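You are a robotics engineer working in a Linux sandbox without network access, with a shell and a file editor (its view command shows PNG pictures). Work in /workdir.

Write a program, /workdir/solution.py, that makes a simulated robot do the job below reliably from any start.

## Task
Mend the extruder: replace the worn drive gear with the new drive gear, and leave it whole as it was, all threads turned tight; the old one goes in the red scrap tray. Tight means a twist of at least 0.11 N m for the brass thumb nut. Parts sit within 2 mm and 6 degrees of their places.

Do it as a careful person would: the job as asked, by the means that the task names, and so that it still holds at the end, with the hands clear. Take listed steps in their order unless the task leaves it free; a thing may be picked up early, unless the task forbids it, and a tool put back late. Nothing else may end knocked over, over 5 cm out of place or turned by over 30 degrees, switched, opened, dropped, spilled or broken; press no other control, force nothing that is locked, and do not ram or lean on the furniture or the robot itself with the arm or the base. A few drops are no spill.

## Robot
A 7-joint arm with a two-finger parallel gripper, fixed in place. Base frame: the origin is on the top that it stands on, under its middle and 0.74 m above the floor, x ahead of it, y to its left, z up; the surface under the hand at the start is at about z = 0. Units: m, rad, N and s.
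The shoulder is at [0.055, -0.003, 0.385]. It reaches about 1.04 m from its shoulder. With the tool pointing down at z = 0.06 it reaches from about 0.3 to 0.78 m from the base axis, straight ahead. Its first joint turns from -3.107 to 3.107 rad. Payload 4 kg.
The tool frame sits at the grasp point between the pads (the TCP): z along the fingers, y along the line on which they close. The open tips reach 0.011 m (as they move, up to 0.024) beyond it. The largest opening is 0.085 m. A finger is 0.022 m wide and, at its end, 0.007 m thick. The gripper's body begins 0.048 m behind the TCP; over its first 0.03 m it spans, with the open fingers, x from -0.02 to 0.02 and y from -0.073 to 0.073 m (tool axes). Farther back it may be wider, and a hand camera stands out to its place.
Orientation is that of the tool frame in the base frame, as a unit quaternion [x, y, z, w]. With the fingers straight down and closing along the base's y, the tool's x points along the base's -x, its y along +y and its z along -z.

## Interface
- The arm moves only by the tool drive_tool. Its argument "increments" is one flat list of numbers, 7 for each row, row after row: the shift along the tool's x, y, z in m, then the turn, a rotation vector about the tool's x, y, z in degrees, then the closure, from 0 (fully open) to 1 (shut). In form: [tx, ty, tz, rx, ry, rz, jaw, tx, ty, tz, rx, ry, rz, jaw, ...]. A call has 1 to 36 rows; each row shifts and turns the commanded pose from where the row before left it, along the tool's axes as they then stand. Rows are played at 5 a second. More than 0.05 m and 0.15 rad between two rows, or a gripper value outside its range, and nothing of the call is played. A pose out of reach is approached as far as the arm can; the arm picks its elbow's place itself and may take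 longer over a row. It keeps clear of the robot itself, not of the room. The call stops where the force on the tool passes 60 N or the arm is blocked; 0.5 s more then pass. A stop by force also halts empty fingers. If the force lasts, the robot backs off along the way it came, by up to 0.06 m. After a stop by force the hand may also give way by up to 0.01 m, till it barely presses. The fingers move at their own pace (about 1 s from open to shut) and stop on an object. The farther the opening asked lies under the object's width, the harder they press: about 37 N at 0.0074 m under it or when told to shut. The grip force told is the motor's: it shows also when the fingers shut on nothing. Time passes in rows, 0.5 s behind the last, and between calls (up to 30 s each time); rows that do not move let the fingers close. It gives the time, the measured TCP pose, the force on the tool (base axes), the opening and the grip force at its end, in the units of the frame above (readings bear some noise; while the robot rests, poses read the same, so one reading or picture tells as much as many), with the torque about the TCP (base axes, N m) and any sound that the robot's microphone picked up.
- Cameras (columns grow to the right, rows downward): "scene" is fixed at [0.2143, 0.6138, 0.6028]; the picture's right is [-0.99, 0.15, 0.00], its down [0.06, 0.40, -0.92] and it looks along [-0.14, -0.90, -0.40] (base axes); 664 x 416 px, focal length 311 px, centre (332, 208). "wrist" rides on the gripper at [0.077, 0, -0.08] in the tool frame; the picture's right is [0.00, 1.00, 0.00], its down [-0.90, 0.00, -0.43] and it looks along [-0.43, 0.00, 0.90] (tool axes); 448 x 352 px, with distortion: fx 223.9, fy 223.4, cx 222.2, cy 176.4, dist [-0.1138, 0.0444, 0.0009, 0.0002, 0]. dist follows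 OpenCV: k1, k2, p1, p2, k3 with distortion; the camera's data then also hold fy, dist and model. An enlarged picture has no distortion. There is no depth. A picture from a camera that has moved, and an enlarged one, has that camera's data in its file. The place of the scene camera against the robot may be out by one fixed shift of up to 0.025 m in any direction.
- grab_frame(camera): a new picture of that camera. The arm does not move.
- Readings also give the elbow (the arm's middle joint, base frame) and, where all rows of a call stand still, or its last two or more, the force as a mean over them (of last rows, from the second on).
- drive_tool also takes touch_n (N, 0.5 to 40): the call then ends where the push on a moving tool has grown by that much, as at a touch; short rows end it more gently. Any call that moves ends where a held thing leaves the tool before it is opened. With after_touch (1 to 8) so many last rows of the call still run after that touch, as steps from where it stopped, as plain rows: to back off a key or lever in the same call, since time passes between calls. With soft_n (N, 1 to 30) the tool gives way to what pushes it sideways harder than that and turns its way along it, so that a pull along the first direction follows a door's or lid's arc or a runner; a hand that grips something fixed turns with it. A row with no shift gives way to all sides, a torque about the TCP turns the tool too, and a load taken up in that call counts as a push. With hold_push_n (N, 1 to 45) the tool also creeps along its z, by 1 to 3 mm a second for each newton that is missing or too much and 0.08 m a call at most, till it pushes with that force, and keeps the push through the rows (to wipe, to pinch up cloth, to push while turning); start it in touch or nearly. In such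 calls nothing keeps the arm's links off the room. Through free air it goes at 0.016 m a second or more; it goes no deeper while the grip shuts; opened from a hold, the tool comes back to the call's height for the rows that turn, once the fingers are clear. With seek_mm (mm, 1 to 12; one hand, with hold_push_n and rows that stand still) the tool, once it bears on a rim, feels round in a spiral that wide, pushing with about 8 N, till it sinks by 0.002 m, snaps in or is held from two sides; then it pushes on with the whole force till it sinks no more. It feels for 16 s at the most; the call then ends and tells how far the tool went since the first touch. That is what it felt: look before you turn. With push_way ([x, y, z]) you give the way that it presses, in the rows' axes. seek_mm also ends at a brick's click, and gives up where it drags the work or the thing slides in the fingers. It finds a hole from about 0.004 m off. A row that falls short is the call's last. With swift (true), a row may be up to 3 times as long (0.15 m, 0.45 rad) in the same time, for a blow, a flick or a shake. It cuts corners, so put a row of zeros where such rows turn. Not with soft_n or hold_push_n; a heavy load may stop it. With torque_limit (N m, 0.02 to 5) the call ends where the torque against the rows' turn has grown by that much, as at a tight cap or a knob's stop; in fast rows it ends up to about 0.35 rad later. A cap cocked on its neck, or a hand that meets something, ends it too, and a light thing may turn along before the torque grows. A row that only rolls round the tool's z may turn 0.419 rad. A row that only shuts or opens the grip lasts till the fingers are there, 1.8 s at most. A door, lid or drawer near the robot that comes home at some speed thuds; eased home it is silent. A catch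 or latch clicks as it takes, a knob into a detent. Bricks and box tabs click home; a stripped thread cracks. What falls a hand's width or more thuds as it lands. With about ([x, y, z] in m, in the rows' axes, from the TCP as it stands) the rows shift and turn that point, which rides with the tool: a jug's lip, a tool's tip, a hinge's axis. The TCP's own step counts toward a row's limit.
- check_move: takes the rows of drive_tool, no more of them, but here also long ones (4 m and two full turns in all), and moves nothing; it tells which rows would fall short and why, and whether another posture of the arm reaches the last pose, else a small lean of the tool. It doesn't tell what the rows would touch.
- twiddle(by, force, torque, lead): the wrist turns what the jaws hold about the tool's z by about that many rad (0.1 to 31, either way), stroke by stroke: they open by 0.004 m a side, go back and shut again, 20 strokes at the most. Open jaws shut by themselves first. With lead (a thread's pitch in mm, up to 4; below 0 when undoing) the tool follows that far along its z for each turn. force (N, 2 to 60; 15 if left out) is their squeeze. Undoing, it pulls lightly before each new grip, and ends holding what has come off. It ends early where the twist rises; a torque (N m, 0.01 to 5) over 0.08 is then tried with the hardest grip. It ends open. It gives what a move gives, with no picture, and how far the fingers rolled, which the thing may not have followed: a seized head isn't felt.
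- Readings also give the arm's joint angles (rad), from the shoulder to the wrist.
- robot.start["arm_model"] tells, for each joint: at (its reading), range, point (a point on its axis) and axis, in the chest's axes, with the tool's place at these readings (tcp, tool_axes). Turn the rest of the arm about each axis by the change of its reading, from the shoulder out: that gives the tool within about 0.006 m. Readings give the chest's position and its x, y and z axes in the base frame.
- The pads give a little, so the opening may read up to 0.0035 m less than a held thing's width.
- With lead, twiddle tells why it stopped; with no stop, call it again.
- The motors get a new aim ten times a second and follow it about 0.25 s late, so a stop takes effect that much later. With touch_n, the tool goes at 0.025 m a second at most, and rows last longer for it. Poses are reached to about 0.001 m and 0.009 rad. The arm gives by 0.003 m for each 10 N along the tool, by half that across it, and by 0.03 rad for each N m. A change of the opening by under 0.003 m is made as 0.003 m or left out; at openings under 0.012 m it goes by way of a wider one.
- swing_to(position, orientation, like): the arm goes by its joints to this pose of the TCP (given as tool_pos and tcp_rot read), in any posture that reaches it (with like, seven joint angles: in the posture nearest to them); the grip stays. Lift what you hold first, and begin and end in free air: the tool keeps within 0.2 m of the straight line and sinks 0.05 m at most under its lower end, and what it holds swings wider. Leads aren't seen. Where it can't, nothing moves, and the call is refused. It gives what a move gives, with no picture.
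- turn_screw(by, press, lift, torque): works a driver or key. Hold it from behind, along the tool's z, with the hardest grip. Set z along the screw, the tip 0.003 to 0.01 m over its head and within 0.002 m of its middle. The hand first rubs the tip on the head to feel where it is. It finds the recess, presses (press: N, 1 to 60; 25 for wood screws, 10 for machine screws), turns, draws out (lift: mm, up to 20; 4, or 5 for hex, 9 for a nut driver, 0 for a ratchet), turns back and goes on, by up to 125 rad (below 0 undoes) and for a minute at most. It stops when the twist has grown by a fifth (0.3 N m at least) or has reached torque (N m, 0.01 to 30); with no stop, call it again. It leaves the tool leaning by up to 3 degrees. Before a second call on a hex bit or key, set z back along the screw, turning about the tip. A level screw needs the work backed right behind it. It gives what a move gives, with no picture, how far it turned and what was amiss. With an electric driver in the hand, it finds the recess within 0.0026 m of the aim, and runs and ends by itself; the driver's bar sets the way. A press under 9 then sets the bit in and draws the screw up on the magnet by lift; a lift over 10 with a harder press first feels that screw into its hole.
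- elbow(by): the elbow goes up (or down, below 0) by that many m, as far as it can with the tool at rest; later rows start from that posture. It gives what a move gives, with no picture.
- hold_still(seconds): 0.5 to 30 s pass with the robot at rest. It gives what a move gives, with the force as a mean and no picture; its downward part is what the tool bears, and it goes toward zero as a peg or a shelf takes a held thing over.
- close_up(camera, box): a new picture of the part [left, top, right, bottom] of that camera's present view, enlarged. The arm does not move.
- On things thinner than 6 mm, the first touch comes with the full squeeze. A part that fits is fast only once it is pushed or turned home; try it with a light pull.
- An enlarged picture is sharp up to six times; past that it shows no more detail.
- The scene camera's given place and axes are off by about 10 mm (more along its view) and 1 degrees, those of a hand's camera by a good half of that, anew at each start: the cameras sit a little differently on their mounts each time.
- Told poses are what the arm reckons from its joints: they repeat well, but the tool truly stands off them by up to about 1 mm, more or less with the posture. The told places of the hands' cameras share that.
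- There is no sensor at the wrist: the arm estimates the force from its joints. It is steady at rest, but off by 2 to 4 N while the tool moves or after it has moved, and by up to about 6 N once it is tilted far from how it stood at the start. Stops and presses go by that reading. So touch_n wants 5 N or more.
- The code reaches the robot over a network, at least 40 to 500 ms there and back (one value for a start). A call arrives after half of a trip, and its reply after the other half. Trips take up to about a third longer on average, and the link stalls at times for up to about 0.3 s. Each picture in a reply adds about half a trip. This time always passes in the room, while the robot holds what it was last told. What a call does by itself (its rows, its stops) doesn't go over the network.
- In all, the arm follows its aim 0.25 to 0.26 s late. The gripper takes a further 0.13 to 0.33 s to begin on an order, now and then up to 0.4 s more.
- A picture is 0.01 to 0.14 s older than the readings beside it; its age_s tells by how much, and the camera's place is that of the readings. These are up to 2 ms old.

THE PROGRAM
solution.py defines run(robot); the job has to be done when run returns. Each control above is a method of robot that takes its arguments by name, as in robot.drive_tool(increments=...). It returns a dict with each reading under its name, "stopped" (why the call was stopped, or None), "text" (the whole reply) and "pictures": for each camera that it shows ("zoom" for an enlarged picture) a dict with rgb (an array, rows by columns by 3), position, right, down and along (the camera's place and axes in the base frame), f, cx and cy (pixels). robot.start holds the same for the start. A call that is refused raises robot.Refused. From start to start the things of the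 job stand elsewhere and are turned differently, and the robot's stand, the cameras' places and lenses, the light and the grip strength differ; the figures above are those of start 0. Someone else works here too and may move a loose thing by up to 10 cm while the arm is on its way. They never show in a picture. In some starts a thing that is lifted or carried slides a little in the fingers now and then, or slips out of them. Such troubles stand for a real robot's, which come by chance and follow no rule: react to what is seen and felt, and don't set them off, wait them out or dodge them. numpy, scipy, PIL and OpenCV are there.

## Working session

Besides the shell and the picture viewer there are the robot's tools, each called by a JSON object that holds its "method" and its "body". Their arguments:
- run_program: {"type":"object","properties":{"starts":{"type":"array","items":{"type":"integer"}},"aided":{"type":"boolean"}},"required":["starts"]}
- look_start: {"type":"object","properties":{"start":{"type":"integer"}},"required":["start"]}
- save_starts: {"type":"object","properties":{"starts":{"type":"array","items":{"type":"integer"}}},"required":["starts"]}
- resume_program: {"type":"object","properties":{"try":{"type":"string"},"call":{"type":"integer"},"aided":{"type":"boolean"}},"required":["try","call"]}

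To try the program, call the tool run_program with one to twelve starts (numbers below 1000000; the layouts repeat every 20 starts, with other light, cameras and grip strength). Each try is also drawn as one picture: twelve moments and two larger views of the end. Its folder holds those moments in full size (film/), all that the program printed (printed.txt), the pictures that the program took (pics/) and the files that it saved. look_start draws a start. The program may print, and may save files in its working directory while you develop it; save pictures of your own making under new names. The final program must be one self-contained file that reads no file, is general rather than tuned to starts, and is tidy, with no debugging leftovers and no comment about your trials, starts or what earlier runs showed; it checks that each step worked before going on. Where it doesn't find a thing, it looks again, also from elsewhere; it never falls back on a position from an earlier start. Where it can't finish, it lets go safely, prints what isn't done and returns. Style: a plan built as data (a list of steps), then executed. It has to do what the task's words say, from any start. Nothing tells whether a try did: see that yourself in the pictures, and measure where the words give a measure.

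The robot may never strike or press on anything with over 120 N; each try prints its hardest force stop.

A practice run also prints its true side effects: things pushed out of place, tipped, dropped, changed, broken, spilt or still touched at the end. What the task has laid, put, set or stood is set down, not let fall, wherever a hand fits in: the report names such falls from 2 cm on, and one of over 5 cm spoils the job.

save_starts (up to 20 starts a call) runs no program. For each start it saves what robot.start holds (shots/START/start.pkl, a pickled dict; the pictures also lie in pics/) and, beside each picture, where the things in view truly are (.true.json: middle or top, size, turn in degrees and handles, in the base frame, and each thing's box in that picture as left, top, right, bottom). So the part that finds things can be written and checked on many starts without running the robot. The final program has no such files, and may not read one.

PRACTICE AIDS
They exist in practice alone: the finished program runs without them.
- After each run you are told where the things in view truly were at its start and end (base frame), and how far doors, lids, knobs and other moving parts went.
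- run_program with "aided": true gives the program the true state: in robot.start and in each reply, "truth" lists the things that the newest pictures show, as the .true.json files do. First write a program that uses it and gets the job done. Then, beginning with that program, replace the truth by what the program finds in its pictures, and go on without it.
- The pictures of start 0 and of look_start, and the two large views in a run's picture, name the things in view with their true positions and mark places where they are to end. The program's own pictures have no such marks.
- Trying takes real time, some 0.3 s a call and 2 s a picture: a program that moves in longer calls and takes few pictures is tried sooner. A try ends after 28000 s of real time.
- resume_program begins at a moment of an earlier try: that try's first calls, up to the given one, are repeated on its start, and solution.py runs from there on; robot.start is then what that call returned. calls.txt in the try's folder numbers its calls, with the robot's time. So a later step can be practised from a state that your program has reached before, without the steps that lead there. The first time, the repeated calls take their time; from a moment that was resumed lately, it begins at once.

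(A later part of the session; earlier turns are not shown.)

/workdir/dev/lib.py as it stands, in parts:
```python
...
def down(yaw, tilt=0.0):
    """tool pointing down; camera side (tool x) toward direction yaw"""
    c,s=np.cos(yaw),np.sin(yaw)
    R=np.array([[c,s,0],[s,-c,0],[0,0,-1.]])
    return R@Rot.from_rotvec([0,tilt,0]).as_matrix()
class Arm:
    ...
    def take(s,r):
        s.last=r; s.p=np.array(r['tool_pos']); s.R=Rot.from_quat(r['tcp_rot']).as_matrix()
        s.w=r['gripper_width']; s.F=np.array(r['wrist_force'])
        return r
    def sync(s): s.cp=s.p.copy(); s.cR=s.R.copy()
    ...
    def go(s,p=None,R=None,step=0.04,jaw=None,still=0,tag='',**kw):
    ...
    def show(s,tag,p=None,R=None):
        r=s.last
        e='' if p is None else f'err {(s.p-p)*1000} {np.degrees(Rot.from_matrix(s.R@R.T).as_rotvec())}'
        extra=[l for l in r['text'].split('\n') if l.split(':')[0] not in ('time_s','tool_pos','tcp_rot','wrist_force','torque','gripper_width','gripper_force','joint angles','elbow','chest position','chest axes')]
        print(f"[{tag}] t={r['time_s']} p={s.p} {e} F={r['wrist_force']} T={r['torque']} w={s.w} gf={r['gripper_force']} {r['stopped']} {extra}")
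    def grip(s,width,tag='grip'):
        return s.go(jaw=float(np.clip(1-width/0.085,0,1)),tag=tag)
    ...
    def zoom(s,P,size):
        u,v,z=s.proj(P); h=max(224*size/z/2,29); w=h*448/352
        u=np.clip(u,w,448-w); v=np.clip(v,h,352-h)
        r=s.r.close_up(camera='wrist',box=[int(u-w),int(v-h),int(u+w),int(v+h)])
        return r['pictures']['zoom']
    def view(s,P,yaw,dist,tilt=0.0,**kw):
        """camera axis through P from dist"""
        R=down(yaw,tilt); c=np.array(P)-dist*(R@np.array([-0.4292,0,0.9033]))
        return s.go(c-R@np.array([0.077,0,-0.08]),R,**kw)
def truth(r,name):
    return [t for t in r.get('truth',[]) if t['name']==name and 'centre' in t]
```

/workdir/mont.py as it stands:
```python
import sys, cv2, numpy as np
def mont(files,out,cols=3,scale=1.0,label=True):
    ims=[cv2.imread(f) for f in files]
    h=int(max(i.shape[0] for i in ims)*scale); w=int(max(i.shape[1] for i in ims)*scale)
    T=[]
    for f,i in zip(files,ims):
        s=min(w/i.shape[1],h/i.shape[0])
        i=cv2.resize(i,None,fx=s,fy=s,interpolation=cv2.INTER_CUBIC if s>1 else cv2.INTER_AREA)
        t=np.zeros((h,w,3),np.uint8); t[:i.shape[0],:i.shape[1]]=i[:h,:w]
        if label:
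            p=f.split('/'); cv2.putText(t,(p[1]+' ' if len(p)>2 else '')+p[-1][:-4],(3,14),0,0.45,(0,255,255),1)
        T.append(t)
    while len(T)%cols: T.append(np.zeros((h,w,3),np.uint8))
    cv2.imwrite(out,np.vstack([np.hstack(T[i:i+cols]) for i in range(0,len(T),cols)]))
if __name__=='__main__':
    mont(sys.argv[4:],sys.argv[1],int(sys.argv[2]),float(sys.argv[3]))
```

View /workdir/pics/m.png

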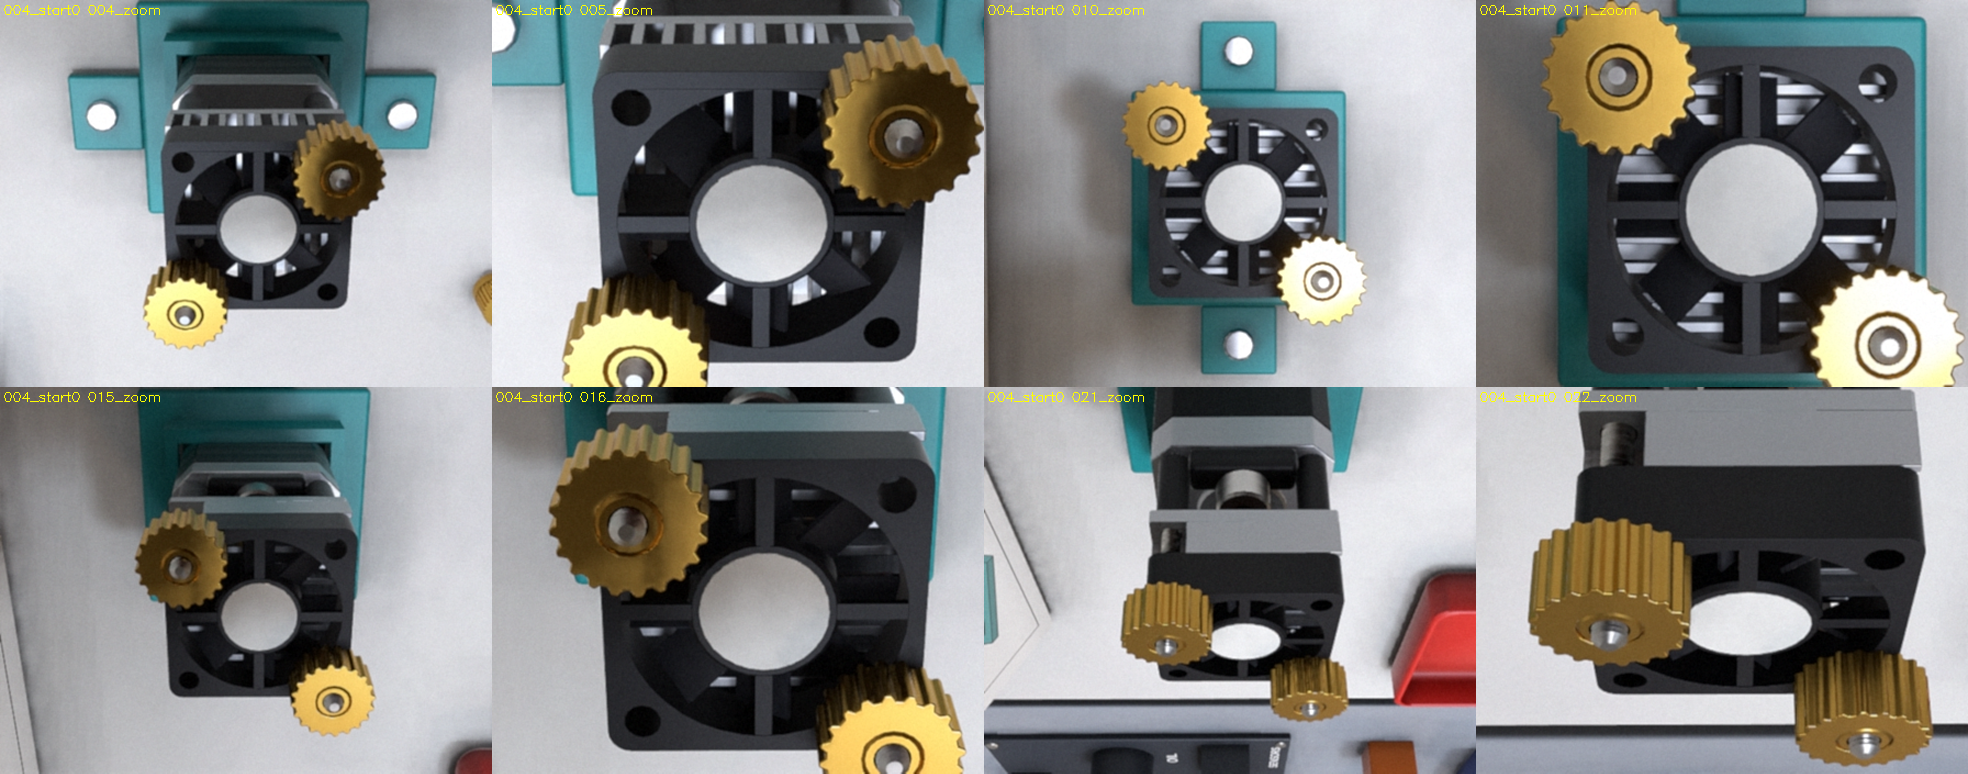

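```bash
cd /workdir && python3 - <<'E'
s=open('dev/lib.py').read()
s=s.replace("""'chest position','chest axes')]""","""'chest position','chest axes',"joints allow a turn about the tool's z of")]""")
s=s.replace("""    def grip(s,width""","""    def fine(s,p,n=3,tol=0.00015):
        for i in range(n):
            e=np.array(p)-s.p
            if np.linalg.norm(e)<tol: break
            s.go(s.cp+e,tag='fine')
    def posture(s,p,yaw):
        az=np.arctan2(p[1],p[0]-0.06); j7=(yaw-az+np.pi)%(2*np.pi)-np.pi
        r=s.take(s.r.swing_to(position=list(map(float,p)),orientation=list(Rot.from_matrix(down(yaw)).as_quat()),like=[az,0.5,0,1.6,0,1.0,j7]))
        s.sync(); s.show('swing',np.array(p),down(yaw)); print(r['joint angles'])
    def call(s,name,**kw):
        r=s.take(getattr(s.r,name)(**kw)); s.sync(); s.show(name+str(kw)); return r
    def grip(s,width""")
open('dev/lib.py','w').write(s)
E
cat > dev/e2.py <<'E'
def run(robot):
    a=Arm(robot)
    C=np.array([0.282,-0.43,0.08]); yaw=-np.pi/2
    a.posture([C[0]+0.03,C[1],0.30],yaw)
    N=np.array([0.282+0.0158,-0.43-0.0158,0.0])
    a.go(N+[0,0,0.14],down(yaw),jaw=1-0.035/0.085)
    print(a.last['joint angles'])
    for i in range(3): a.go(tag='rest')
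    for d in ([0.0002,0,0],[0.0002,0,0],[0.0002,0,0],[0.0005,0,0],[-0.0002,0,0],[-0.0002,0,0],[-0.0002,0,0],[-0.0005,0,0],[0,0.0003,0],[0,0.0003,0],[0,-0.0003,0],[0,-0.0003,0]):
        a.go(a.cp+d)
    a.fine(N+[0,0,0.14])
    robot.grab_frame(camera='wrist')
    a.go(a.cp+[0,0,0.1095-0.14],step=0.01)
    a.fine(N+[0,0,0.1095])
    robot.grab_frame(camera='wrist')
    a.zoom(N+[0,0,0.092],0.03)
    for i in range(3):
        a.call('twiddle',by=-6.28,lead=-0.7,force=30)
        print(a.last['joint angles'])
        a.zoom(N+[0,0,0.092],0.03)
        print(truth(robot.grab_frame(camera='wrist'),'brass thumb nut'))
E
cat dev/lib.py dev/e2.py > solution.py
```

```text
(no output)
```

{"method": "run_program", "body": {"starts": [0], "aided": true}}

```text
start 0: the program ran to its end; ended at 136 s after 36 calls; force stops 0; side effects: none; picture: runs/005_start0/film.png
truly, at the start (base frame, m): new drive gear middle [0.348, -0.345, 0.007], turned 75.0 degrees; extruder heat sink middle [0.282, -0.43, 0.069], turned 90.0 degrees; extruder fan middle [0.282, -0.43, 0.079], turned 90.0 degrees; brass thumb nut middle [0.298, -0.446, 0.089], turned 90.0 degrees; brass thumb nut middle [0.266, -0.414, 0.089], turned 90.0 degrees; red scrap tray top [0.392, -0.57, 0.004], turned 90.0 degrees; leaflet middle [0.105, -0.35, 0.133], turned 91.0 degrees; red scrap tray middle [0.392, -0.57, 0.01], turned 90.0 degrees; nozzle case middle [0.377, -0.725, 0.025], turned 90.0 degrees; nozzle wire case middle [0.442, -0.75, 0.031], turned 90.0 degrees
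truly, at the end (base frame, m): new drive gear middle [0.348, -0.345, 0.007], turned 75.0 degrees; extruder heat sink middle [0.282, -0.43, 0.069], turned 90.0 degrees; extruder fan middle [0.282, -0.43, 0.079], turned 90.0 degrees; brass thumb nut middle [0.297, -0.446, 0.091], turned 89.0 degrees; brass thumb nut middle [0.266, -0.414, 0.089], turned 90.0 degrees; red scrap tray top [0.392, -0.57, 0.004], turned 90.0 degrees; red scrap tray middle [0.392, -0.57, 0.01], turned 90.0 degrees; leaflet middle [0.105, -0.35, 0.133], turned 91.0 degrees; nozzle case middle [0.377, -0.725, 0.025], turned 90.0 degrees; nozzle wire case middle [0.442, -0.75, 0.031], turned 90.0 degrees; bed spray bottle middle [0.417, -0.835, 0.05], turned 90.0 degrees
 w=0.0347 gf=0.1 None []
[fine] t=20.7 p=[ 0.2979 -0.4461  0.1401] err [ 0.7 -0.1 -0.1] [-0.1621 -0.      0.1621] F=[-0.1, 0.4, -0.3] T=[-0.11, 0.19, 0.07] w=0.0347 gf=0.0 None []
[go] t=22.2 p=[ 0.2979 -0.446   0.1093] err [ 0.7 -0.  -0.4] [-0.2431  0.081   0.1621] F=[0.8, 0.1, 1.0] T=[0.09, 0.34, 0.16] w=0.0347 gf=0.0 None []
[fine] t=22.9 p=[ 0.2979 -0.446   0.1096] err [ 0.8 -0.2 -0.3] [-0.1621 -0.      0.1621] F=[0.8, 0.1, 1.1] T=[0.1, 0.34, 0.16] w=0.0347 gf=0.0 None []
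[fine] t=23.7 p=[ 0.298  -0.446   0.1096] err [ 1.  -0.4 -0.2] [-0.1621 -0.      0.1621] F=[0.8, 0.1, 1.1] T=[0.1, 0.34, 0.17] w=0.0347 gf=0.1 None []
[fine] t=24.5 p=[ 0.2979 -0.446   0.1096] err [ 1.1 -0.6 -0.1] [-0.1621 -0.      0.1621] F=[0.8, 0.1, 1.1] T=[0.09, 0.34, 0.17] w=0.0347 gf=0.1 None []
[twiddle{'by': -6.28, 'lead': -0.7, 'force': 30}] t=61.0 p=[ 0.2978 -0.4449  0.1107]  F=[1.5, 0.1, -0.8] T=[0.12, 0.5, -0.08] w=0.0281 gf=0.1 None ['mean force: [1.48, 0.03, -0.84]', 'fingers rolled: -6.283', 'strokes: 4']
[-1.475, 0.96, -0.668, 1.63, 0.756, 0.826, 2.039]
[{'name': 'brass thumb nut', 'centre': [0.297, -0.446, 0.09], 'size': [0.018, 0.018, 0.009], 'yaw': 89.0, 'tilt': 0, 'foot_top_z': [0.085, 0.094]}, {'name': 'brass thumb nut', 'centre': [0.266, -0.414, 0.089], 'size': [0.018, 0.018, 0.009], 'yaw': 90.0, 'tilt': 0, 'foot_top_z': [0.084, 0.093]}]
[twiddle{'by': -6.28, 'lead': -0.7, 'force': 30}] t=98.6 p=[ 0.2978 -0.4454  0.1112]  F=[0.9, -0.5, 0.5] T=[0.06, 0.27, 0.07] w=0.0281 gf=0.1 None ['mean force: [0.93, -0.46, 0.56]', 'fingers rolled: -6.283', 'strokes: 3']
[-1.433, 0.934, -0.588, 1.625, 0.668, 0.796, 2.098]
[{'name': 'brass thumb nut', 'centre': [0.297, -0.446, 0.09], 'size': [0.018, 0.018, 0.009], 'yaw': 89.0, 'tilt': 0, 'foot_top_z': [0.086, 0.095]}, {'name': 'brass thumb nut', 'centre': [0.266, -0.414, 0.089], 'size': [0.018, 0.018, 0.009], 'yaw': 90.0, 'tilt': 0, 'foot_top_z': [0.084, 0.093]}]
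[twiddle{'by': -6.28, 'lead': -0.7, 'force': 30}] t=136.3 p=[ 0.2979 -0.4455  0.1121]  F=[-0.3, -0.6, -0.2] T=[0.25, 0.13, 0.07] w=0.0281 gf=0.1 None ['mean force: [-0.22, -0.59, -0.16]', 'fingers rolled: -6.283', 'strokes: 3']
[-1.401, 0.92, -0.541, 1.618, 0.618, 0.791, 2.129]
[{'name': 'brass thumb nut', 'centre': [0.297, -0.446, 0.091], 'size': [0.018, 0.018, 0.009], 'yaw': 89.0, 'tilt': 0, 'foot_top_z': [0.087, 0.096]}, {'name': 'brass thumb nut', 'centre': [0.266, -0.414, 0.089], 'size': [0.018, 0.018, 0.009], 'yaw': 90.0, 'tilt': 0, 'foot_top_z': [0.084, 0.093]}]
```

```bash
cd /workdir && head -26 runs/005_start0/printed.txt | cut -c1-125; python3 mont.py pics/m.png 4 1 $(ls runs/005_start0/pics/*.png | tail -9 | head -8)
```

```text
[swing] t=5.3 p=[ 0.3119 -0.4297  0.2998] err [-0.1  0.3 -0.2] [-0.      0.1621 -0.1621] F=[0.9, -0.1, -0.4] T=[0.08, 0.31, 0
[-1.051, 0.538, -0.012, 1.484, 0.009, 1.121, -0.539]
[go] t=6.8 p=[ 0.298  -0.4463  0.1393] err [ 0.2 -0.5 -0.7] [-0.081   0.081   0.1621] F=[0.8, 0.6, 0.6] T=[-0.09, 0.37, 0.03]
[-1.077, 0.782, 0.007, 1.632, -0.005, 0.728, -0.48]
[rest] t=7.6 p=[ 0.2982 -0.446   0.1402] err [ 0.4 -0.2  0.2] [-0.1621 -0.      0.1621] F=[1.0, 0.7, 0.2] T=[-0.15, 0.39, -0.
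[rest] t=8.3 p=[ 0.2983 -0.446   0.1403] err [ 0.5 -0.2  0.3] [-0.1621 -0.      0.1621] F=[1.0, 0.7, 0.2] T=[-0.15, 0.4, -0.0
[rest] t=9.1 p=[ 0.2982 -0.446   0.1402] err [ 0.4 -0.2  0.2] [-0.1621 -0.      0.1621] F=[1.0, 0.7, 0.2] T=[-0.15, 0.39, -0.
[go] t=9.9 p=[ 0.2983 -0.4459  0.1402] err [ 0.3 -0.1  0.2] [-0.1621 -0.      0.1621] F=[1.0, 0.7, 0.2] T=[-0.15, 0.39, -0.03
[go] t=10.6 p=[ 0.2991 -0.4461  0.14  ] err [ 0.9 -0.3  0. ] [-0.2431  0.081   0.1621] F=[0.7, 0.6, 0.4] T=[-0.09, 0.33, -0.0
[go] t=11.4 p=[ 0.299  -0.4462  0.1399] err [ 0.6 -0.4 -0.1] [-0.2431  0.081   0.1621] F=[0.6, 0.6, 0.4] T=[-0.1, 0.33, -0.08
[go] t=12.2 p=[ 0.2991 -0.4462  0.14  ] err [ 0.2 -0.4  0. ] [-0.1621 -0.      0.1621] F=[0.6, 0.6, 0.5] T=[-0.09, 0.33, -0.0
[go] t=12.9 p=[ 0.2991 -0.4462  0.14  ] err [ 0.4 -0.4  0. ] [-0.1621 -0.      0.1621] F=[0.7, 0.6, 0.4] T=[-0.1, 0.33, -0.08
[go] t=13.7 p=[ 0.2991 -0.4462  0.14  ] err [ 0.6 -0.4  0. ] [-0.1621 -0.      0.1621] F=[0.7, 0.6, 0.4] T=[-0.1, 0.33, -0.08
[go] t=14.4 p=[ 0.2991 -0.4462  0.14  ] err [ 0.8 -0.4  0. ] [-0.1621 -0.      0.1621] F=[0.7, 0.6, 0.5] T=[-0.1, 0.34, -0.08
[go] t=15.2 p=[ 0.2982 -0.4461  0.14  ] err [ 0.4 -0.3  0. ] [-0.1621 -0.      0.1621] F=[0.5, 0.9, 0.2] T=[-0.1, 0.18, -0.03
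[go] t=16.0 p=[ 0.2983 -0.4461  0.14  ] err [ 0.5 -0.6  0. ] [-0.1621 -0.      0.1621] F=[0.6, 0.9, 0.2] T=[-0.1, 0.19, -0.03
[go] t=16.7 p=[ 0.2984 -0.4451  0.1399] err [ 0.6  0.1 -0.1] [-0.1621 -0.      0.1621] F=[-0.1, 0.9, -0.6] T=[-0.07, 0.15, 0.
[go] t=17.5 p=[ 0.2983 -0.4451  0.1399] err [ 0.5  0.4 -0.1] [-0.1621 -0.      0.1621] F=[-0.1, 0.9, -0.6] T=[-0.07, 0.15, 0.
[go] t=18.2 p=[ 0.2982 -0.4461  0.1399] err [ 0.4 -0.3 -0.1] [-0.2431  0.081   0.1621] F=[-0.2, 0.4, -0.4] T=[0.02, 0.15, 0.0
[fine] t=19.0 p=[ 0.2983 -0.4461  0.14  ] err [ 0.9 -0.6 -0.1] [-0.1621 -0.      0.1621] F=[-0.2, 0.3, -0.4] T=[0.02, 0.16, 0
[fine] t=19.8 p=[ 0.2975 -0.445   0.1399] err [ 0.6  0.2 -0.2] [-0.1621 -0.      0.1621] F=[-0.7, 0.7, -0.2] T=[0.04, -0.01, 
[fine] t=20.7 p=[ 0.2979 -0.4461  0.1401] err [ 0.7 -0.1 -0.1] [-0.1621 -0.      0.1621] F=[-0.1, 0.4, -0.3] T=[-0.11, 0.19, 
[go] t=22.2 p=[ 0.2979 -0.446   0.1093] err [ 0.7 -0.  -0.4] [-0.2431  0.081   0.1621] F=[0.8, 0.1, 1.0] T=[0.09, 0.34, 0.16]
[fine] t=22.9 p=[ 0.2979 -0.446   0.1096] err [ 0.8 -0.2 -0.3] [-0.1621 -0.      0.1621] F=[0.8, 0.1, 1.1] T=[0.1, 0.34, 0.16
[fine] t=23.7 p=[ 0.298  -0.446   0.1096] err [ 1.  -0.4 -0.2] [-0.1621 -0.      0.1621] F=[0.8, 0.1, 1.1] T=[0.1, 0.34, 0.17
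[fine] t=24.5 p=[ 0.2979 -0.446   0.1096] err [ 1.1 -0.6 -0.1] [-0.1621 -0.      0.1621] F=[0.8, 0.1, 1.1] T=[0.09, 0.34, 0.1
```

View /workdir/pics/m.png

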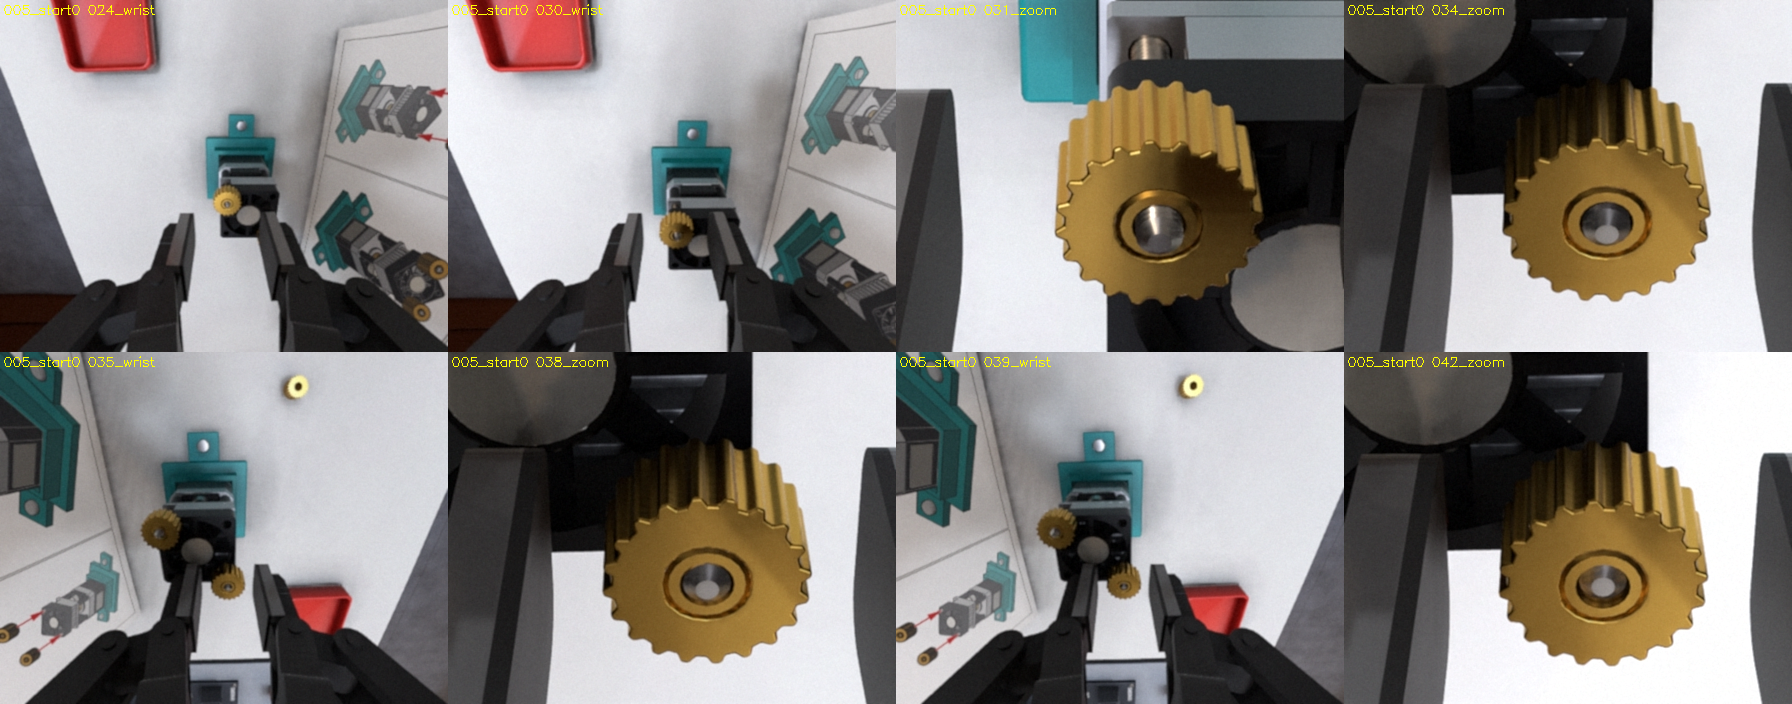

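```bash
cd /workdir; cat > dev/e3.py <<'E'
def run(robot):
    a=Arm(robot,jaw=1-0.028/0.085)
    N=np.array([0.282+0.0158,-0.43-0.0158,0.0])
    for i in range(5):
        r=a.call('twiddle',by=-12.56,lead=-0.8,force=30)
        print(a.last['joint angles'])
        a.zoom(a.p-[0,0,0.018],0.03)
        print(truth(robot.grab_frame(camera='wrist'),'brass thumb nut')[0])
        if a.w<0.022: break
E
cat dev/lib.py dev/e3.py > solution.py
```

```text
(no output)
```

{"method": "resume_program", "body": {"try": "runs/005_start0", "call": 36, "aided": true}}

```text
start 0: the program ran to its end; ended at 243 s after 6 calls; force stops 0; side effects: ext nut0 is still touched; picture: runs/006_start0/film.png
truly, at the start (base frame, m): new drive gear middle [0.348, -0.345, 0.007], turned 75.0 degrees; extruder heat sink middle [0.282, -0.43, 0.069], turned 90.0 degrees; extruder fan middle [0.282, -0.43, 0.079], turned 90.0 degrees; brass thumb nut middle [0.298, -0.446, 0.089], turned 90.0 degrees; brass thumb nut middle [0.266, -0.414, 0.089], turned 90.0 degrees; red scrap tray top [0.392, -0.57, 0.004], turned 90.0 degrees; leaflet middle [0.105, -0.35, 0.133], turned 91.0 degrees; red scrap tray middle [0.392, -0.57, 0.01], turned 90.0 degrees; nozzle case middle [0.377, -0.725, 0.025], turned 90.0 degrees; nozzle wire case middle [0.442, -0.75, 0.031], turned 90.0 degrees
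truly, at the end (base frame, m): new drive gear middle [0.348, -0.345, 0.007], turned 75.0 degrees; extruder heat sink middle [0.282, -0.43, 0.069], turned 90.0 degrees; extruder fan middle [0.282, -0.43, 0.079], turned 90.0 degrees; brass thumb nut middle [0.297, -0.446, 0.098], turned 135.0 degrees; brass thumb nut middle [0.266, -0.414, 0.089], turned 90.0 degrees; red scrap tray top [0.392, -0.57, 0.004], turned 90.0 degrees; red scrap tray middle [0.392, -0.57, 0.01], turned 90.0 degrees; leaflet middle [0.105, -0.35, 0.133], turned 91.0 degrees; nozzle case middle [0.377, -0.725, 0.025], turned 90.0 degrees; nozzle wire case middle [0.442, -0.75, 0.031], turned 90.0 degrees; bed spray bottle middle [0.417, -0.835, 0.05], turned 90.0 degrees
[twiddle{'by': -12.56, 'lead': -0.8, 'force': 30}] t=206.5 p=[ 0.298  -0.4453  0.1139]  F=[1.4, -0.4, 0.2] T=[0.12, 0.23, 0.23] w=0.0281 gf=0.1 None ['mean force: [1.41, -0.37, 0.19]', 'fingers rolled: -12.566', 'strokes: 5']
[-1.367, 0.906, -0.49, 1.613, 0.567, 0.787, 2.147]
{'name': 'brass thumb nut', 'centre': [0.297, -0.446, 0.092], 'size': [0.018, 0.018, 0.009], 'yaw': 86.0, 'tilt': 0, 'foot_top_z': [0.088, 0.097]}
[twiddle{'by': -12.56, 'lead': -0.8, 'force': 30}] t=243.1 p=[ 0.2981 -0.446   0.1195]  F=[0.2, 0.4, -0.2] T=[-0.03, 0.18, 0.08] w=0.0179 gf=36.8 it has come off its thread and is still held ['fingers rolled: -7.156', 'strokes: 3', 'stopped: it has come off its thread and is still held']
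[-1.468, 0.956, -0.688, 1.609, 0.766, 0.878, 2.868]
{'name': 'brass thumb nut', 'centre': [0.297, -0.446, 0.098], 'size': [0.018, 0.018, 0.009], 'yaw': 135.0, 'tilt': 1, 'foot_top_z': [0.094, 0.103]}
```

```bash
cd /workdir; cat > dev/e4.py <<'E'
def J(w): return float(np.clip(1-w/0.085,0,1))
def run(robot):
    a=Arm(robot)
    O=np.array([0.282,-0.43,0.0]); Y=np.pi/2
    def E(x,y,z): return O+np.array([-y,x,z])
    def raw(rows,tag,**kw):
        r=a.take(robot.drive_tool(increments=[float(v) for row in rows for v in row],**kw)); a.show(tag); print('   J',r['joint angles']); return r
    yaw=-np.pi/2
    a.posture(E(0,-0.03,0.27),yaw)
    robot.grab_frame(camera='wrist')
    spots=[E(-0.03,-0.12,0),E(-0.03,-0.17,0)]
    for k,s in enumerate((-1,1)):
        N=E(s*0.0155,s*0.0155,0)
        a.go(N+[0,0,0.135],down(yaw),jaw=J(0.026))
        a.go(N+[0,0,0.1105],step=0.02)
        n=7; d=24.0; dz=0.0007*d/360; turned=0
        fw=[[0,0,-dz,0,0,-d,1.0]]*n; 
        for i in range(20):
            t0=a.last['time_s']
            if turned<5.0:
                raw([[0]*6+[1.0]]+fw+[[0]*6+[J(0.025)]]+[[0,0,0,0,0,d,J(0.025)]]*n,f'stroke {i}')
                a.cp[2]+=dz*n; turned+=n*d/360
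            else:
                r=raw([[0]*6+[1.0]]+fw,f'stroke {i}'); f0=a.F.copy(); turned+=n*d/360; a.cp[2]+=dz*n
                r=raw([[0,0,-0.003,0,0,0,1.0]],f'pull {turned}')
                if a.F[2]-f0[2]>-4:
                    a.cp[2]+=0.003; a.cR=down(yaw+np.radians(n*d)); a.jaw=1.0; break
                raw([[0,0,0.003,0,0,0,1.0]]+[[0]*6+[J(0.025)]]+[[0,0,0,0,0,d,J(0.025)]]*n,'back')
            if i==0: a.zoom(a.p-[0,0,0.02],0.03)
        a.go(a.cp+[0,0,0.02],step=0.005,tag='lift')
        a.zoom(a.p-[0,0,0.02],0.03)
        a.go(a.cp,down(yaw+np.pi/2))
        a.go(spots[k]+[0,0,0.13])
        a.go(spots[k]+[0,0,0.035])
        a.zoom(a.p-[0,0,0.02],0.03)
        a.go(spots[k]+[0,0,0.018],step=0.002,touch_n=5,tag='touch')
        a.grip(0.03)
        a.zoom(a.p-[0,0,0.02],0.03)
        a.go(a.cp+[0,0,0.11])
        a.zoom(spots[k],0.04)
        print(truth(robot.grab_frame(camera='wrist'),'brass thumb nut'))
    a.view(E(0,0,0.085),yaw,0.15); a.zoom(E(0,0,0.088),0.06)
    spots=[E(-0.11,-0.01,0),E(0.06,-0.15,0)]
    for k,(zb,name) in enumerate(((0.0745,'extruder fan'),(0.064,'extruder heat sink'))):
        a.go(E(0,0,0.13),down(yaw),jaw=J(0.052))
        a.go(E(0,0,zb+0.0235),step=0.02)
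        a.zoom(a.p-[0,0,0.02],0.06)
        a.grip(0.0)
        a.zoom(a.p-[0,0,0.02],0.06)
        a.go(a.cp+[0,0,0.012],step=0.004,tag='lift')
        a.go(a.cp+[0,0,0.03],step=0.006,tag='lift')
        a.zoom(a.p-[0,0,0.02],0.06)
        a.go(spots[k]+[0,0,0.14],down(yaw+k*np.pi/2))
        a.go(spots[k]+[0,0,0.035])
        a.zoom(a.p-[0,0,0.02],0.06)
        a.go(spots[k]+[0,0,0.016],step=0.002,touch_n=5,tag='touch')
        a.grip(0.055)
        a.go(a.cp+[0,0,0.07])
        a.zoom(spots[k],0.07)
        print(truth(robot.grab_frame(camera='wrist'),name))
        a.go(a.cp+[0,0,0.06])
        a.view(E(0,0,0.07),yaw,0.16); a.zoom(E(0,0,0.075),0.07)
    a.view(E(0,0,0.06),yaw,0.17,0.44); a.zoom(E(0,0,0.06),0.07); print(truth(robot.grab_frame(camera='wrist'),'worn drive gear'))
    a.view(E(0,0,0.06),0,0.17,0.0); a.zoom(E(0,0,0.06),0.07)
    a.view(E(0,0,0.06),0,0.17,-0.4); a.zoom(E(0,0,0.06),0.07)
    G=np.array([0.348,-0.345,0.01])
    a.go(G+[0,0,0.14],down(0))
    a.view(G,0,0.14); a.zoom(G,0.03)
E
cat dev/lib.py dev/e4.py > solution.py
```

```text
(no output)
```

{"method": "run_program", "body": {"starts": [0], "aided": true}}

```text
start 0: the program ran to its end; ended at 246 s after 114 calls; force stops 0; side effects: none; picture: runs/007_start0/film.png
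truly, at the start (base frame, m): new drive gear middle [0.348, -0.345, 0.007], turned 75.0 degrees; extruder heat sink middle [0.282, -0.43, 0.069], turned 90.0 degrees; extruder fan middle [0.282, -0.43, 0.079], turned 90.0 degrees; brass thumb nut middle [0.298, -0.446, 0.089], turned 90.0 degrees; brass thumb nut middle [0.266, -0.414, 0.089], turned 90.0 degrees; red scrap tray top [0.392, -0.57, 0.004], turned 90.0 degrees; leaflet middle [0.105, -0.35, 0.133], turned 91.0 degrees; red scrap tray middle [0.392, -0.57, 0.01], turned 90.0 degrees; nozzle case middle [0.377, -0.725, 0.025], turned 90.0 degrees; nozzle wire case middle [0.442, -0.75, 0.031], turned 90.0 degrees
truly, at the end (base frame, m): new drive gear middle [0.348, -0.345, 0.007], turned 75.0 degrees; extruder heat sink middle [0.432, -0.37, 0.006], turned 180.0 degrees; extruder fan middle [0.292, -0.541, 0.005], turned 90.0 degrees; brass thumb nut middle [0.401, -0.461, 0.005], turned 32.0 degrees; red scrap tray top [0.392, -0.57, 0.004], turned 90.0 degrees; leaflet middle [0.105, -0.35, 0.133], turned 91.0 degrees; red scrap tray middle [0.392, -0.57, 0.01], turned 90.0 degrees
, -0.4, -0.9] T=[0.19, 0.15, -0.08] w=0.04 gf=36.4 None []
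[go] t=227.2 p=[ 0.4318 -0.3692  0.1402] err [-0.2  0.8  0.2] [0.3438 0.1146 0.1146] F=[1.2, 0.4, 0.5] T=[-0.09, 0.34, 0.1] w=0.04 gf=36.3 None []
[go] t=228.3 p=[ 0.4319 -0.3699  0.0357] err [-0.1  0.1  0.7] [ 0.2292  0.     -0.1146] F=[-0.2, 0.1, 0.4] T=[0.18, -0.06, 0.15] w=0.04 gf=35.6 None []
[touch] t=230.7 p=[ 0.4316 -0.3702  0.0245] err [-0.4 -0.2  8.5] [ 0.3438  0.     -0.1146] F=[0.7, 0.4, 2.3] T=[0.08, 0.23, 0.19] w=0.04 gf=36.2 stopped in row 8: the force on the tool changed by as much as was asked; the commanded pose now lies on the row's line, as far along as the tool got ["stopped in row 8: the force on the tool changed by as much as was asked; the commanded pose now lies on the row's line, as far along as the tool got"]
[grip] t=232.0 p=[ 0.4316 -0.3702  0.0244] err [ 0.   0.  -0.1] [0. 0. 0.] F=[0.6, 0.2, 1.6] T=[0.08, 0.25, 0.18] w=0.0547 gf=0.0 None ['mean force: [0.68, 0.18, 1.7]']
[go] t=233.0 p=[ 0.4312 -0.369   0.0947] err [-0.4  1.2  0.2] [-0.1147 -0.1145 -0.0003] F=[0.4, 0.1, 0.5] T=[0.16, 0.28, 0.06] w=0.0547 gf=0.0 None []
[{'name': 'extruder heat sink', 'centre': [0.432, -0.37, 0.006], 'size': [0.04, 0.04, 0.011], 'yaw': 180.0, 'tilt': 0, 'foot_top_z': [0.0, 0.011]}]
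[go] t=234.1 p=[ 0.4316 -0.3689  0.1554] err [0.  1.3 0.9] [-0.1147 -0.1145 -0.0003] F=[-0.1, 0.5, 1.1] T=[0.05, 0.14, 0.1] w=0.0547 gf=0.0 None []
[go] t=237.1 p=[ 0.2814 -0.4214  0.1351] err [-0.6    0.272  0.572] [-0.081  -0.2429  0.081 ] F=[0.4, -0.2, 0.7] T=[0.15, 0.36, 0.11] w=0.0547 gf=0.1 None []
[go] t=238.7 p=[ 0.2816 -0.3947  0.1249] err [-0.4     0.3159  0.0647] [-0.3661 -0.2549 -0.026 ] F=[0.0, 0.1, 0.3] T=[0.28, 0.03, 0.01] w=0.0547 gf=0.0 None []
[{'name': 'worn drive gear', 'centre': [0.282, -0.43, 0.055], 'size': [0.014, 0.013, 0.014], 'yaw': 90.0, 'tilt': 0, 'foot_top_z': [0.048, 0.062]}]
[go] t=241.8 p=[ 0.2779 -0.4291  0.1337] err [-0.064  0.9    0.139] [0. 0. 0.] F=[0.5, 0.5, -0.1] T=[0.18, 0.26, 0.11] w=0.0547 gf=0.1 None []
[go] t=243.3 p=[ 0.3071 -0.4289  0.1292] err [ 0.1714  1.1    -0.1259] [-0.179   0.1509  0.2701] F=[0.9, -0.2, 0.4] T=[0.1, 0.21, 0.11] w=0.0547 gf=0.1 None []
[go] t=244.8 p=[ 0.3476 -0.3438  0.1502] err [-0.4  1.2  0.2] [-0.2292  0.      0.1146] F=[-1.1, 0.2, -0.1] T=[0.16, 0.0, 0.04] w=0.0547 gf=0.2 None []
[go] t=246.0 p=[ 0.331  -0.3449  0.0567] err [-0.088  0.1    0.238] [-0.1146  0.1146  0.1146] F=[0.0, -0.5, 0.4] T=[0.09, 0.09, 0.08] w=0.0547 gf=0.2 None []
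```

```bash
cd /workdir; cut -c1-230 runs/007_start0/printed.txt | sed 's/err \[[^]]*\] \[[^]]*\]//; s/None \[\]//' | head -60
```

```text
[swing] t=5.3 p=[ 0.312  -0.4302  0.2704]  F=[0.4, -0.5, -0.4] T=[0.15, 0.19, 0.0] w=0.0851 gf=0.0 
[-1.038, 0.571, 0.009, 1.529, -0.005, 1.042, -0.524]
[go] t=6.9 p=[ 0.2974 -0.4454  0.1344]  F=[1.7, 0.1, 0.5] T=[-0.04, 0.45, -0.03] w=0.026 gf=0.2 
[go] t=7.8 p=[ 0.2973 -0.4458  0.1099]  F=[-0.2, -0.5, -1.2] T=[0.33, 0.01, 0.17] w=0.026 gf=0.0 
[stroke 0] t=14.1 p=[ 0.2971 -0.4465  0.1105]  F=[-0.4, 0.1, 0.8] T=[0.13, 0.11, 0.0] w=0.0248 gf=0.1 
   J [-0.955, 0.838, 0.206, 1.649, -0.237, 0.679, -0.293]
[stroke 1] t=20.5 p=[ 0.2979 -0.4457  0.1099]  F=[0.9, 0.3, 0.0] T=[-0.02, 0.36, 0.14] w=0.0244 gf=0.2 
   J [-0.941, 0.84, 0.23, 1.651, -0.272, 0.681, -0.264]
[stroke 2] t=26.7 p=[ 0.2974 -0.4458  0.1097]  F=[0.9, 1.1, 0.4] T=[-0.11, 0.33, 0.22] w=0.0248 gf=0.1 
   J [-0.944, 0.84, 0.227, 1.651, -0.269, 0.682, -0.264]
[stroke 3] t=33.1 p=[ 0.2974 -0.4451  0.1103]  F=[0.9, 1.0, -0.7] T=[0.04, 0.36, 0.09] w=0.0248 gf=0.1 
   J [-0.941, 0.838, 0.23, 1.656, -0.276, 0.675, -0.26]
[stroke 4] t=39.2 p=[ 0.2979 -0.4453  0.1103]  F=[0.6, 0.7, -0.3] T=[-0.07, 0.3, 0.14] w=0.0244 gf=0.2 
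   J [-0.942, 0.838, 0.229, 1.653, -0.274, 0.681, -0.258]
[stroke 5] t=45.5 p=[ 0.2979 -0.4458  0.1103]  F=[0.2, 0.2, -0.1] T=[0.07, 0.18, -0.05] w=0.0248 gf=0.0 
   J [-0.939, 0.84, 0.234, 1.649, -0.276, 0.684, -0.258]
[stroke 6] t=51.7 p=[ 0.298  -0.4457  0.1095]  F=[0.0, 0.5, -1.6] T=[-0.03, 0.04, 0.04] w=0.0255 gf=0.1 
   J [-0.941, 0.841, 0.23, 1.651, -0.274, 0.681, -0.26]
[stroke 7] t=58.0 p=[ 0.2982 -0.4458  0.11  ]  F=[0.8, -0.5, -0.1] T=[0.02, 0.31, 0.0] w=0.0248 gf=0.1 
   J [-0.939, 0.84, 0.229, 1.649, -0.269, 0.682, -0.264]
[stroke 8] t=64.3 p=[ 0.2978 -0.446   0.1104]  F=[0.7, 0.9, 0.7] T=[-0.01, 0.14, 0.24] w=0.0248 gf=0.0 
   J [-0.935, 0.84, 0.237, 1.649, -0.272, 0.684, -0.265]
[stroke 9] t=70.7 p=[ 0.2977 -0.446   0.1099]  F=[-0.2, 0.2, -0.7] T=[0.19, 0.17, 0.11] w=0.0248 gf=0.1 
   J [-0.934, 0.841, 0.239, 1.649, -0.279, 0.686, -0.258]
[stroke 10] t=77.0 p=[ 0.2976 -0.4457  0.1102]  F=[-1.0, 0.9, -0.3] T=[-0.09, 0.08, 0.04] w=0.0248 gf=0.0 
   J [-0.942, 0.84, 0.232, 1.653, -0.279, 0.681, -0.25]
[stroke 11] t=80.3 p=[ 0.2978 -0.4449  0.1109]  F=[1.0, 3.9, 0.1] T=[0.11, 0.12, 0.17] w=0.0177 gf=36.8 
   J [-1.555, 1.031, -0.843, 1.63, 0.937, 0.927, 1.719]
[pull 5.6000000000000005] t=81.1 p=[ 0.2978 -0.4449  0.1109]  F=[2.5, 2.4, -4.1] T=[0.12, 0.28, 0.07] w=0.0177 gf=37.2 
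   J [-1.557, 1.033, -0.845, 1.628, 0.934, 0.927, 1.724]
[back] t=84.7 p=[ 0.2977 -0.4457  0.1106]  F=[1.1, 0.3, 0.5] T=[-0.04, 0.31, 0.05] w=0.0255 gf=0.2 
   J [-0.937, 0.84, 0.237, 1.653, -0.283, 0.682, -0.253]
[stroke 12] t=88.2 p=[ 0.2979 -0.4454  0.1111]  F=[-0.1, 3.3, 2.9] T=[0.19, 0.23, 0.18] w=0.0179 gf=37.0 
   J [-1.555, 1.031, -0.84, 1.625, 0.927, 0.929, 1.733]
[pull 6.066666666666667] t=89.0 p=[ 0.2979 -0.4453  0.113 ]  F=[1.2, 0.1, -1.0] T=[0.26, 0.25, 0.02] w=0.0179 gf=36.5 
   J [-1.555, 1.028, -0.84, 1.623, 0.92, 0.93, 1.731]
[lift] t=90.5 p=[ 0.2976 -0.4459  0.1335]  F=[0.0, 0.7, -0.9] T=[0.05, 0.2, 0.13] w=0.0179 gf=36.8 
[go] t=93.2 p=[ 0.2977 -0.446   0.1337]  F=[0.6, 0.9, -0.1] T=[-0.2, 0.21, 0.05] w=0.0179 gf=37.3 
[go] t=94.5 p=[ 0.4021 -0.4595  0.1253]  F=[0.3, -1.7, 0.8] T=[0.26, 0.15, 0.01] w=0.0179 gf=36.6 
[go] t=95.6 p=[ 0.4026 -0.4604  0.0302]  F=[-0.1, -0.1, 0.9] T=[0.25, 0.16, -0.02] w=0.0179 gf=36.5 
[touch] t=97.5 p=[ 0.4026 -0.4604  0.0243]  F=[1.0, 0.6, 0.5] T=[0.05, 0.35, 0.06] w=0.0179 gf=36.7 stopped in row 6: the force on the tool changed by as much as was asked; the command
[grip] t=98.9 p=[ 0.4026 -0.4605  0.0242]  F=[1.1, 0.4, 0.1] T=[0.05, 0.33, 0.05] w=0.0297 gf=0.1 None ['mean force: [1.1, 0.45, 0.18]']
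[go] t=100.4 p=[ 0.4021 -0.4601  0.1348]  F=[1.1, 0.5, 0.2] T=[0.11, 0.21, 0.05] w=0.0297 gf=0.0 
[{'name': 'brass thumb nut', 'centre': [0.401, -0.461, 0.005], 'size': [0.018, 0.018, 0.009], 'yaw': 32.0, 'tilt': 0, 'foot_top_z': [0.0, 0.009]}]
[go] t=103.5 p=[ 0.2657 -0.4139  0.1348]  F=[1.5, 0.2, -0.7] T=[0.12, 0.35, 0.05] w=0.0255 gf=0.0 
[go] t=104.5 p=[ 0.2659 -0.4136  0.1088]  F=[-0.9, 1.3, 0.9] T=[0.02, -0.13, 0.08] w=0.0255 gf=0.0 
[stroke 0] t=110.6 p=[ 0.2663 -0.4135  0.1098]  F=[0.1, 1.2, 0.3] T=[0.02, 0.14, 0.03] w=0.0248 gf=0.1 
   J [-1.089, 0.775, 0.035, 1.806, -0.052, 0.562, -0.419]
[stroke 1] t=117.0 p=[ 0.2659 -0.4136  0.1102]  F=[-0.8, -0.1, 0.6] T=[0.06, 0.07, 0.17] w=0.0244 gf=0.1 
   J [-1.021, 0.775, 0.141, 1.81, -0.19, 0.569, -0.3]
[stroke 2] t=123.2 p=[ 0.2662 -0.4135  0.11  ]  F=[-0.2, -0.6, 1.3] T=[0.15, 0.25, -0.02] w=0.0248 gf=0.1 
   J [-1.005, 0.775, 0.164, 1.812, -0.218, 0.569, -0.271]
[stroke 3] t=129.6 p=[ 0.2666 -0.4138  0.1103]  F=[0.6, -0.7, -0.5] T=[0.21, 0.19, 0.18] w=0.0248 gf=0.1 
   J [-0.998, 0.775, 0.168, 1.81, -0.216, 0.572, -0.276]
[stroke 4] t=135.8 p=[ 0.267  -0.4138  0.1104]  F=[1.4, 0.5, 1.0] T=[-0.11, 0.4, 0.12] w=0.0244 gf=0.0 
   J [-1.002, 0.777, 0.168, 1.806, -0.222, 0.576, -0.269]
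[stroke 5] t=142.0 p=[ 0.2667 -0.4137  0.1099]  F=[0.0, 0.5, -0.3] T=[-0.08, 0.28, 0.02] w=0.0248 gf=0.0 
   J [-1.004, 0.777, 0.164, 1.808, -0.22, 0.574, -0.274]
[stroke 6] t=148.2 p=[ 0.2666 -0.4143  0.1091]  F=[0.0, 0.0, 1.7] T=[0.11, 0.25, 0.1] w=0.0244 gf=0.0 
   J [-1.004, 0.778, 0.162, 1.806, -0.213, 0.574, -0.274]
```

```bash
cd /workdir; cut -c1-200 runs/007_start0/printed.txt | sed 's/err \[[^]]*\] \[[^]]*\]//; s/None \[\]//; s/T=\[[^]]*\]//' | grep -v "^   J" | sed -n '43,75p' | cut -c1-150; ls runs/007_start0/pics/*zoom.png | wc -l;  python3 mont.py pics/m.png 4 1 $(ls runs/007_start0/pics/*zoom.png | sed -n '2,5p;11,22p')
```

```text
[pull 5.6000000000000005] t=177.1 p=[ 0.2663 -0.415   0.1107]  F=[2.5, -4.0, -5.6]  w=0.0173 gf=37.0 
[back] t=180.7 p=[ 0.2664 -0.4136  0.1099]  F=[-1.0, 0.6, 1.1]  w=0.0255 gf=0.1 
[stroke 12] t=184.2 p=[ 0.2666 -0.4149  0.1102]  F=[0.1, -0.4, 1.6]  w=0.0179 gf=36.9 
[pull 6.066666666666667] t=185.0 p=[ 0.2665 -0.4146  0.1123]  F=[0.0, -2.1, -0.1]  w=0.0179 gf=36.9 
[lift] t=186.7 p=[ 0.2663 -0.414   0.1332]  F=[0.9, 0.3, -0.3]  w=0.0179 gf=37.2 
[go] t=189.3 p=[ 0.2664 -0.4139  0.1335]  F=[0.4, 1.0, -0.7]  w=0.0179 gf=36.4 
[go] t=191.0 p=[ 0.4515 -0.4595  0.1251]  F=[-0.8, 0.4, -0.2]  w=0.0177 gf=36.9 
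[go] t=192.3 p=[ 0.4515 -0.4598  0.0303]  F=[1.0, 1.8, 1.2]  w=0.0177 gf=36.8 
[touch] t=194.3 p=[ 0.4516 -0.4602  0.0244]  F=[0.5, 0.1, 1.6]  w=0.0177 gf=36.5 stopped in row 7: the force on the tool changed by as
[grip] t=195.4 p=[ 0.4516 -0.4602  0.0243]  F=[0.3, 0.0, 1.2]  w=0.0304 gf=0.1 None ['mean force: [0.36, 0.03, 1.32]']
[go] t=196.8 p=[ 0.4516 -0.46    0.1345]  F=[-0.7, 0.3, 0.2]  w=0.0304 gf=0.0 
[{'name': 'brass thumb nut', 'centre': [0.401, -0.461, 0.005], 'size': [0.018, 0.018, 0.009], 'yaw': 32.0, 'tilt': 0, 'foot_top_z': [0.0, 0.009]}, {'n
[go] t=199.9 p=[ 0.2825 -0.4173  0.1415]  F=[0.6, -1.0, 0.1]  w=0.0304 gf=0.0 
[go] t=201.3 p=[ 0.2822 -0.4301  0.1297]  F=[0.0, -0.1, 0.8]  w=0.0524 gf=0.0 
[go] t=202.3 p=[ 0.2822 -0.4298  0.0983]  F=[1.2, 1.0, 1.1]  w=0.0524 gf=0.0 
[grip] t=203.7 p=[ 0.2821 -0.4299  0.0987]  F=[1.3, 1.0, 1.4]  w=0.04 gf=36.6 None ['mean force: [1.24, 0.98, 1.22]']
[lift] t=205.0 p=[ 0.2821 -0.43    0.1103]  F=[0.7, 1.1, -0.1]  w=0.04 gf=36.9 
[lift] t=206.7 p=[ 0.2823 -0.4304  0.1407]  F=[1.9, 1.7, 0.1]  w=0.04 gf=36.8 
[go] t=208.1 p=[ 0.2919 -0.5406  0.1402]  F=[1.7, -0.3, 0.4]  w=0.04 gf=36.8 
[go] t=209.3 p=[ 0.2922 -0.541   0.035 ]  F=[0.4, -0.8, 0.9]  w=0.04 gf=37.1 
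[touch] t=211.9 p=[ 0.2927 -0.5404  0.0241]  F=[0.0, -0.4, 0.5]  w=0.04 gf=36.5 stopped in row 10: the force on the tool changed by as 
[grip] t=213.1 p=[ 0.2927 -0.5404  0.024 ]  F=[0.0, -0.5, 0.1]  w=0.0547 gf=0.0 None ['mean force: [0.02, -0.48, 0.23]']
[go] t=214.2 p=[ 0.2921 -0.5408  0.0949]  F=[0.5, -0.2, 0.8]  w=0.0547 gf=0.1 
[{'name': 'extruder fan', 'centre': [0.292, -0.541, 0.005], 'size': [0.04, 0.04, 0.01], 'yaw': 90.0, 'tilt': 0, 'foot_top_z': [0.0, 0.01]}]
[go] t=215.3 p=[ 0.2919 -0.5405  0.1541]  F=[-0.7, -0.4, 0.5]  w=0.0547 gf=0.0 
[go] t=216.7 p=[ 0.2812 -0.4212  0.135 ]  F=[-0.6, 0.3, 1.5]  w=0.0547 gf=0.1 
[go] t=218.0 p=[ 0.2814 -0.43    0.1302]  F=[0.4, -0.2, 0.2]  w=0.052 gf=0.1 
[go] t=219.2 p=[ 0.2816 -0.4303  0.0874]  F=[-0.5, 1.4, 1.4]  w=0.052 gf=0.2 
[grip] t=221.1 p=[ 0.2816 -0.4306  0.088 ]  F=[-1.2, 1.5, 0.8]  w=0.04 gf=36.2 None ['mean force: [-0.82, 1.42, 1.02]']
[lift] t=222.4 p=[ 0.2815 -0.4299  0.0999]  F=[1.0, -0.2, -0.4]  w=0.04 gf=36.3 
[lift] t=224.1 p=[ 0.2813 -0.43    0.13  ]  F=[-0.1, -0.4, -0.9]  w=0.04 gf=36.4 
[go] t=227.2 p=[ 0.4318 -0.3692  0.1402]  F=[1.2, 0.4, 0.5]  w=0.04 gf=36.3 
[go] t=228.3 p=[ 0.4319 -0.3699  0.0357]  F=[-0.2, 0.1, 0.4]  w=0.04 gf=35.6 
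27
```

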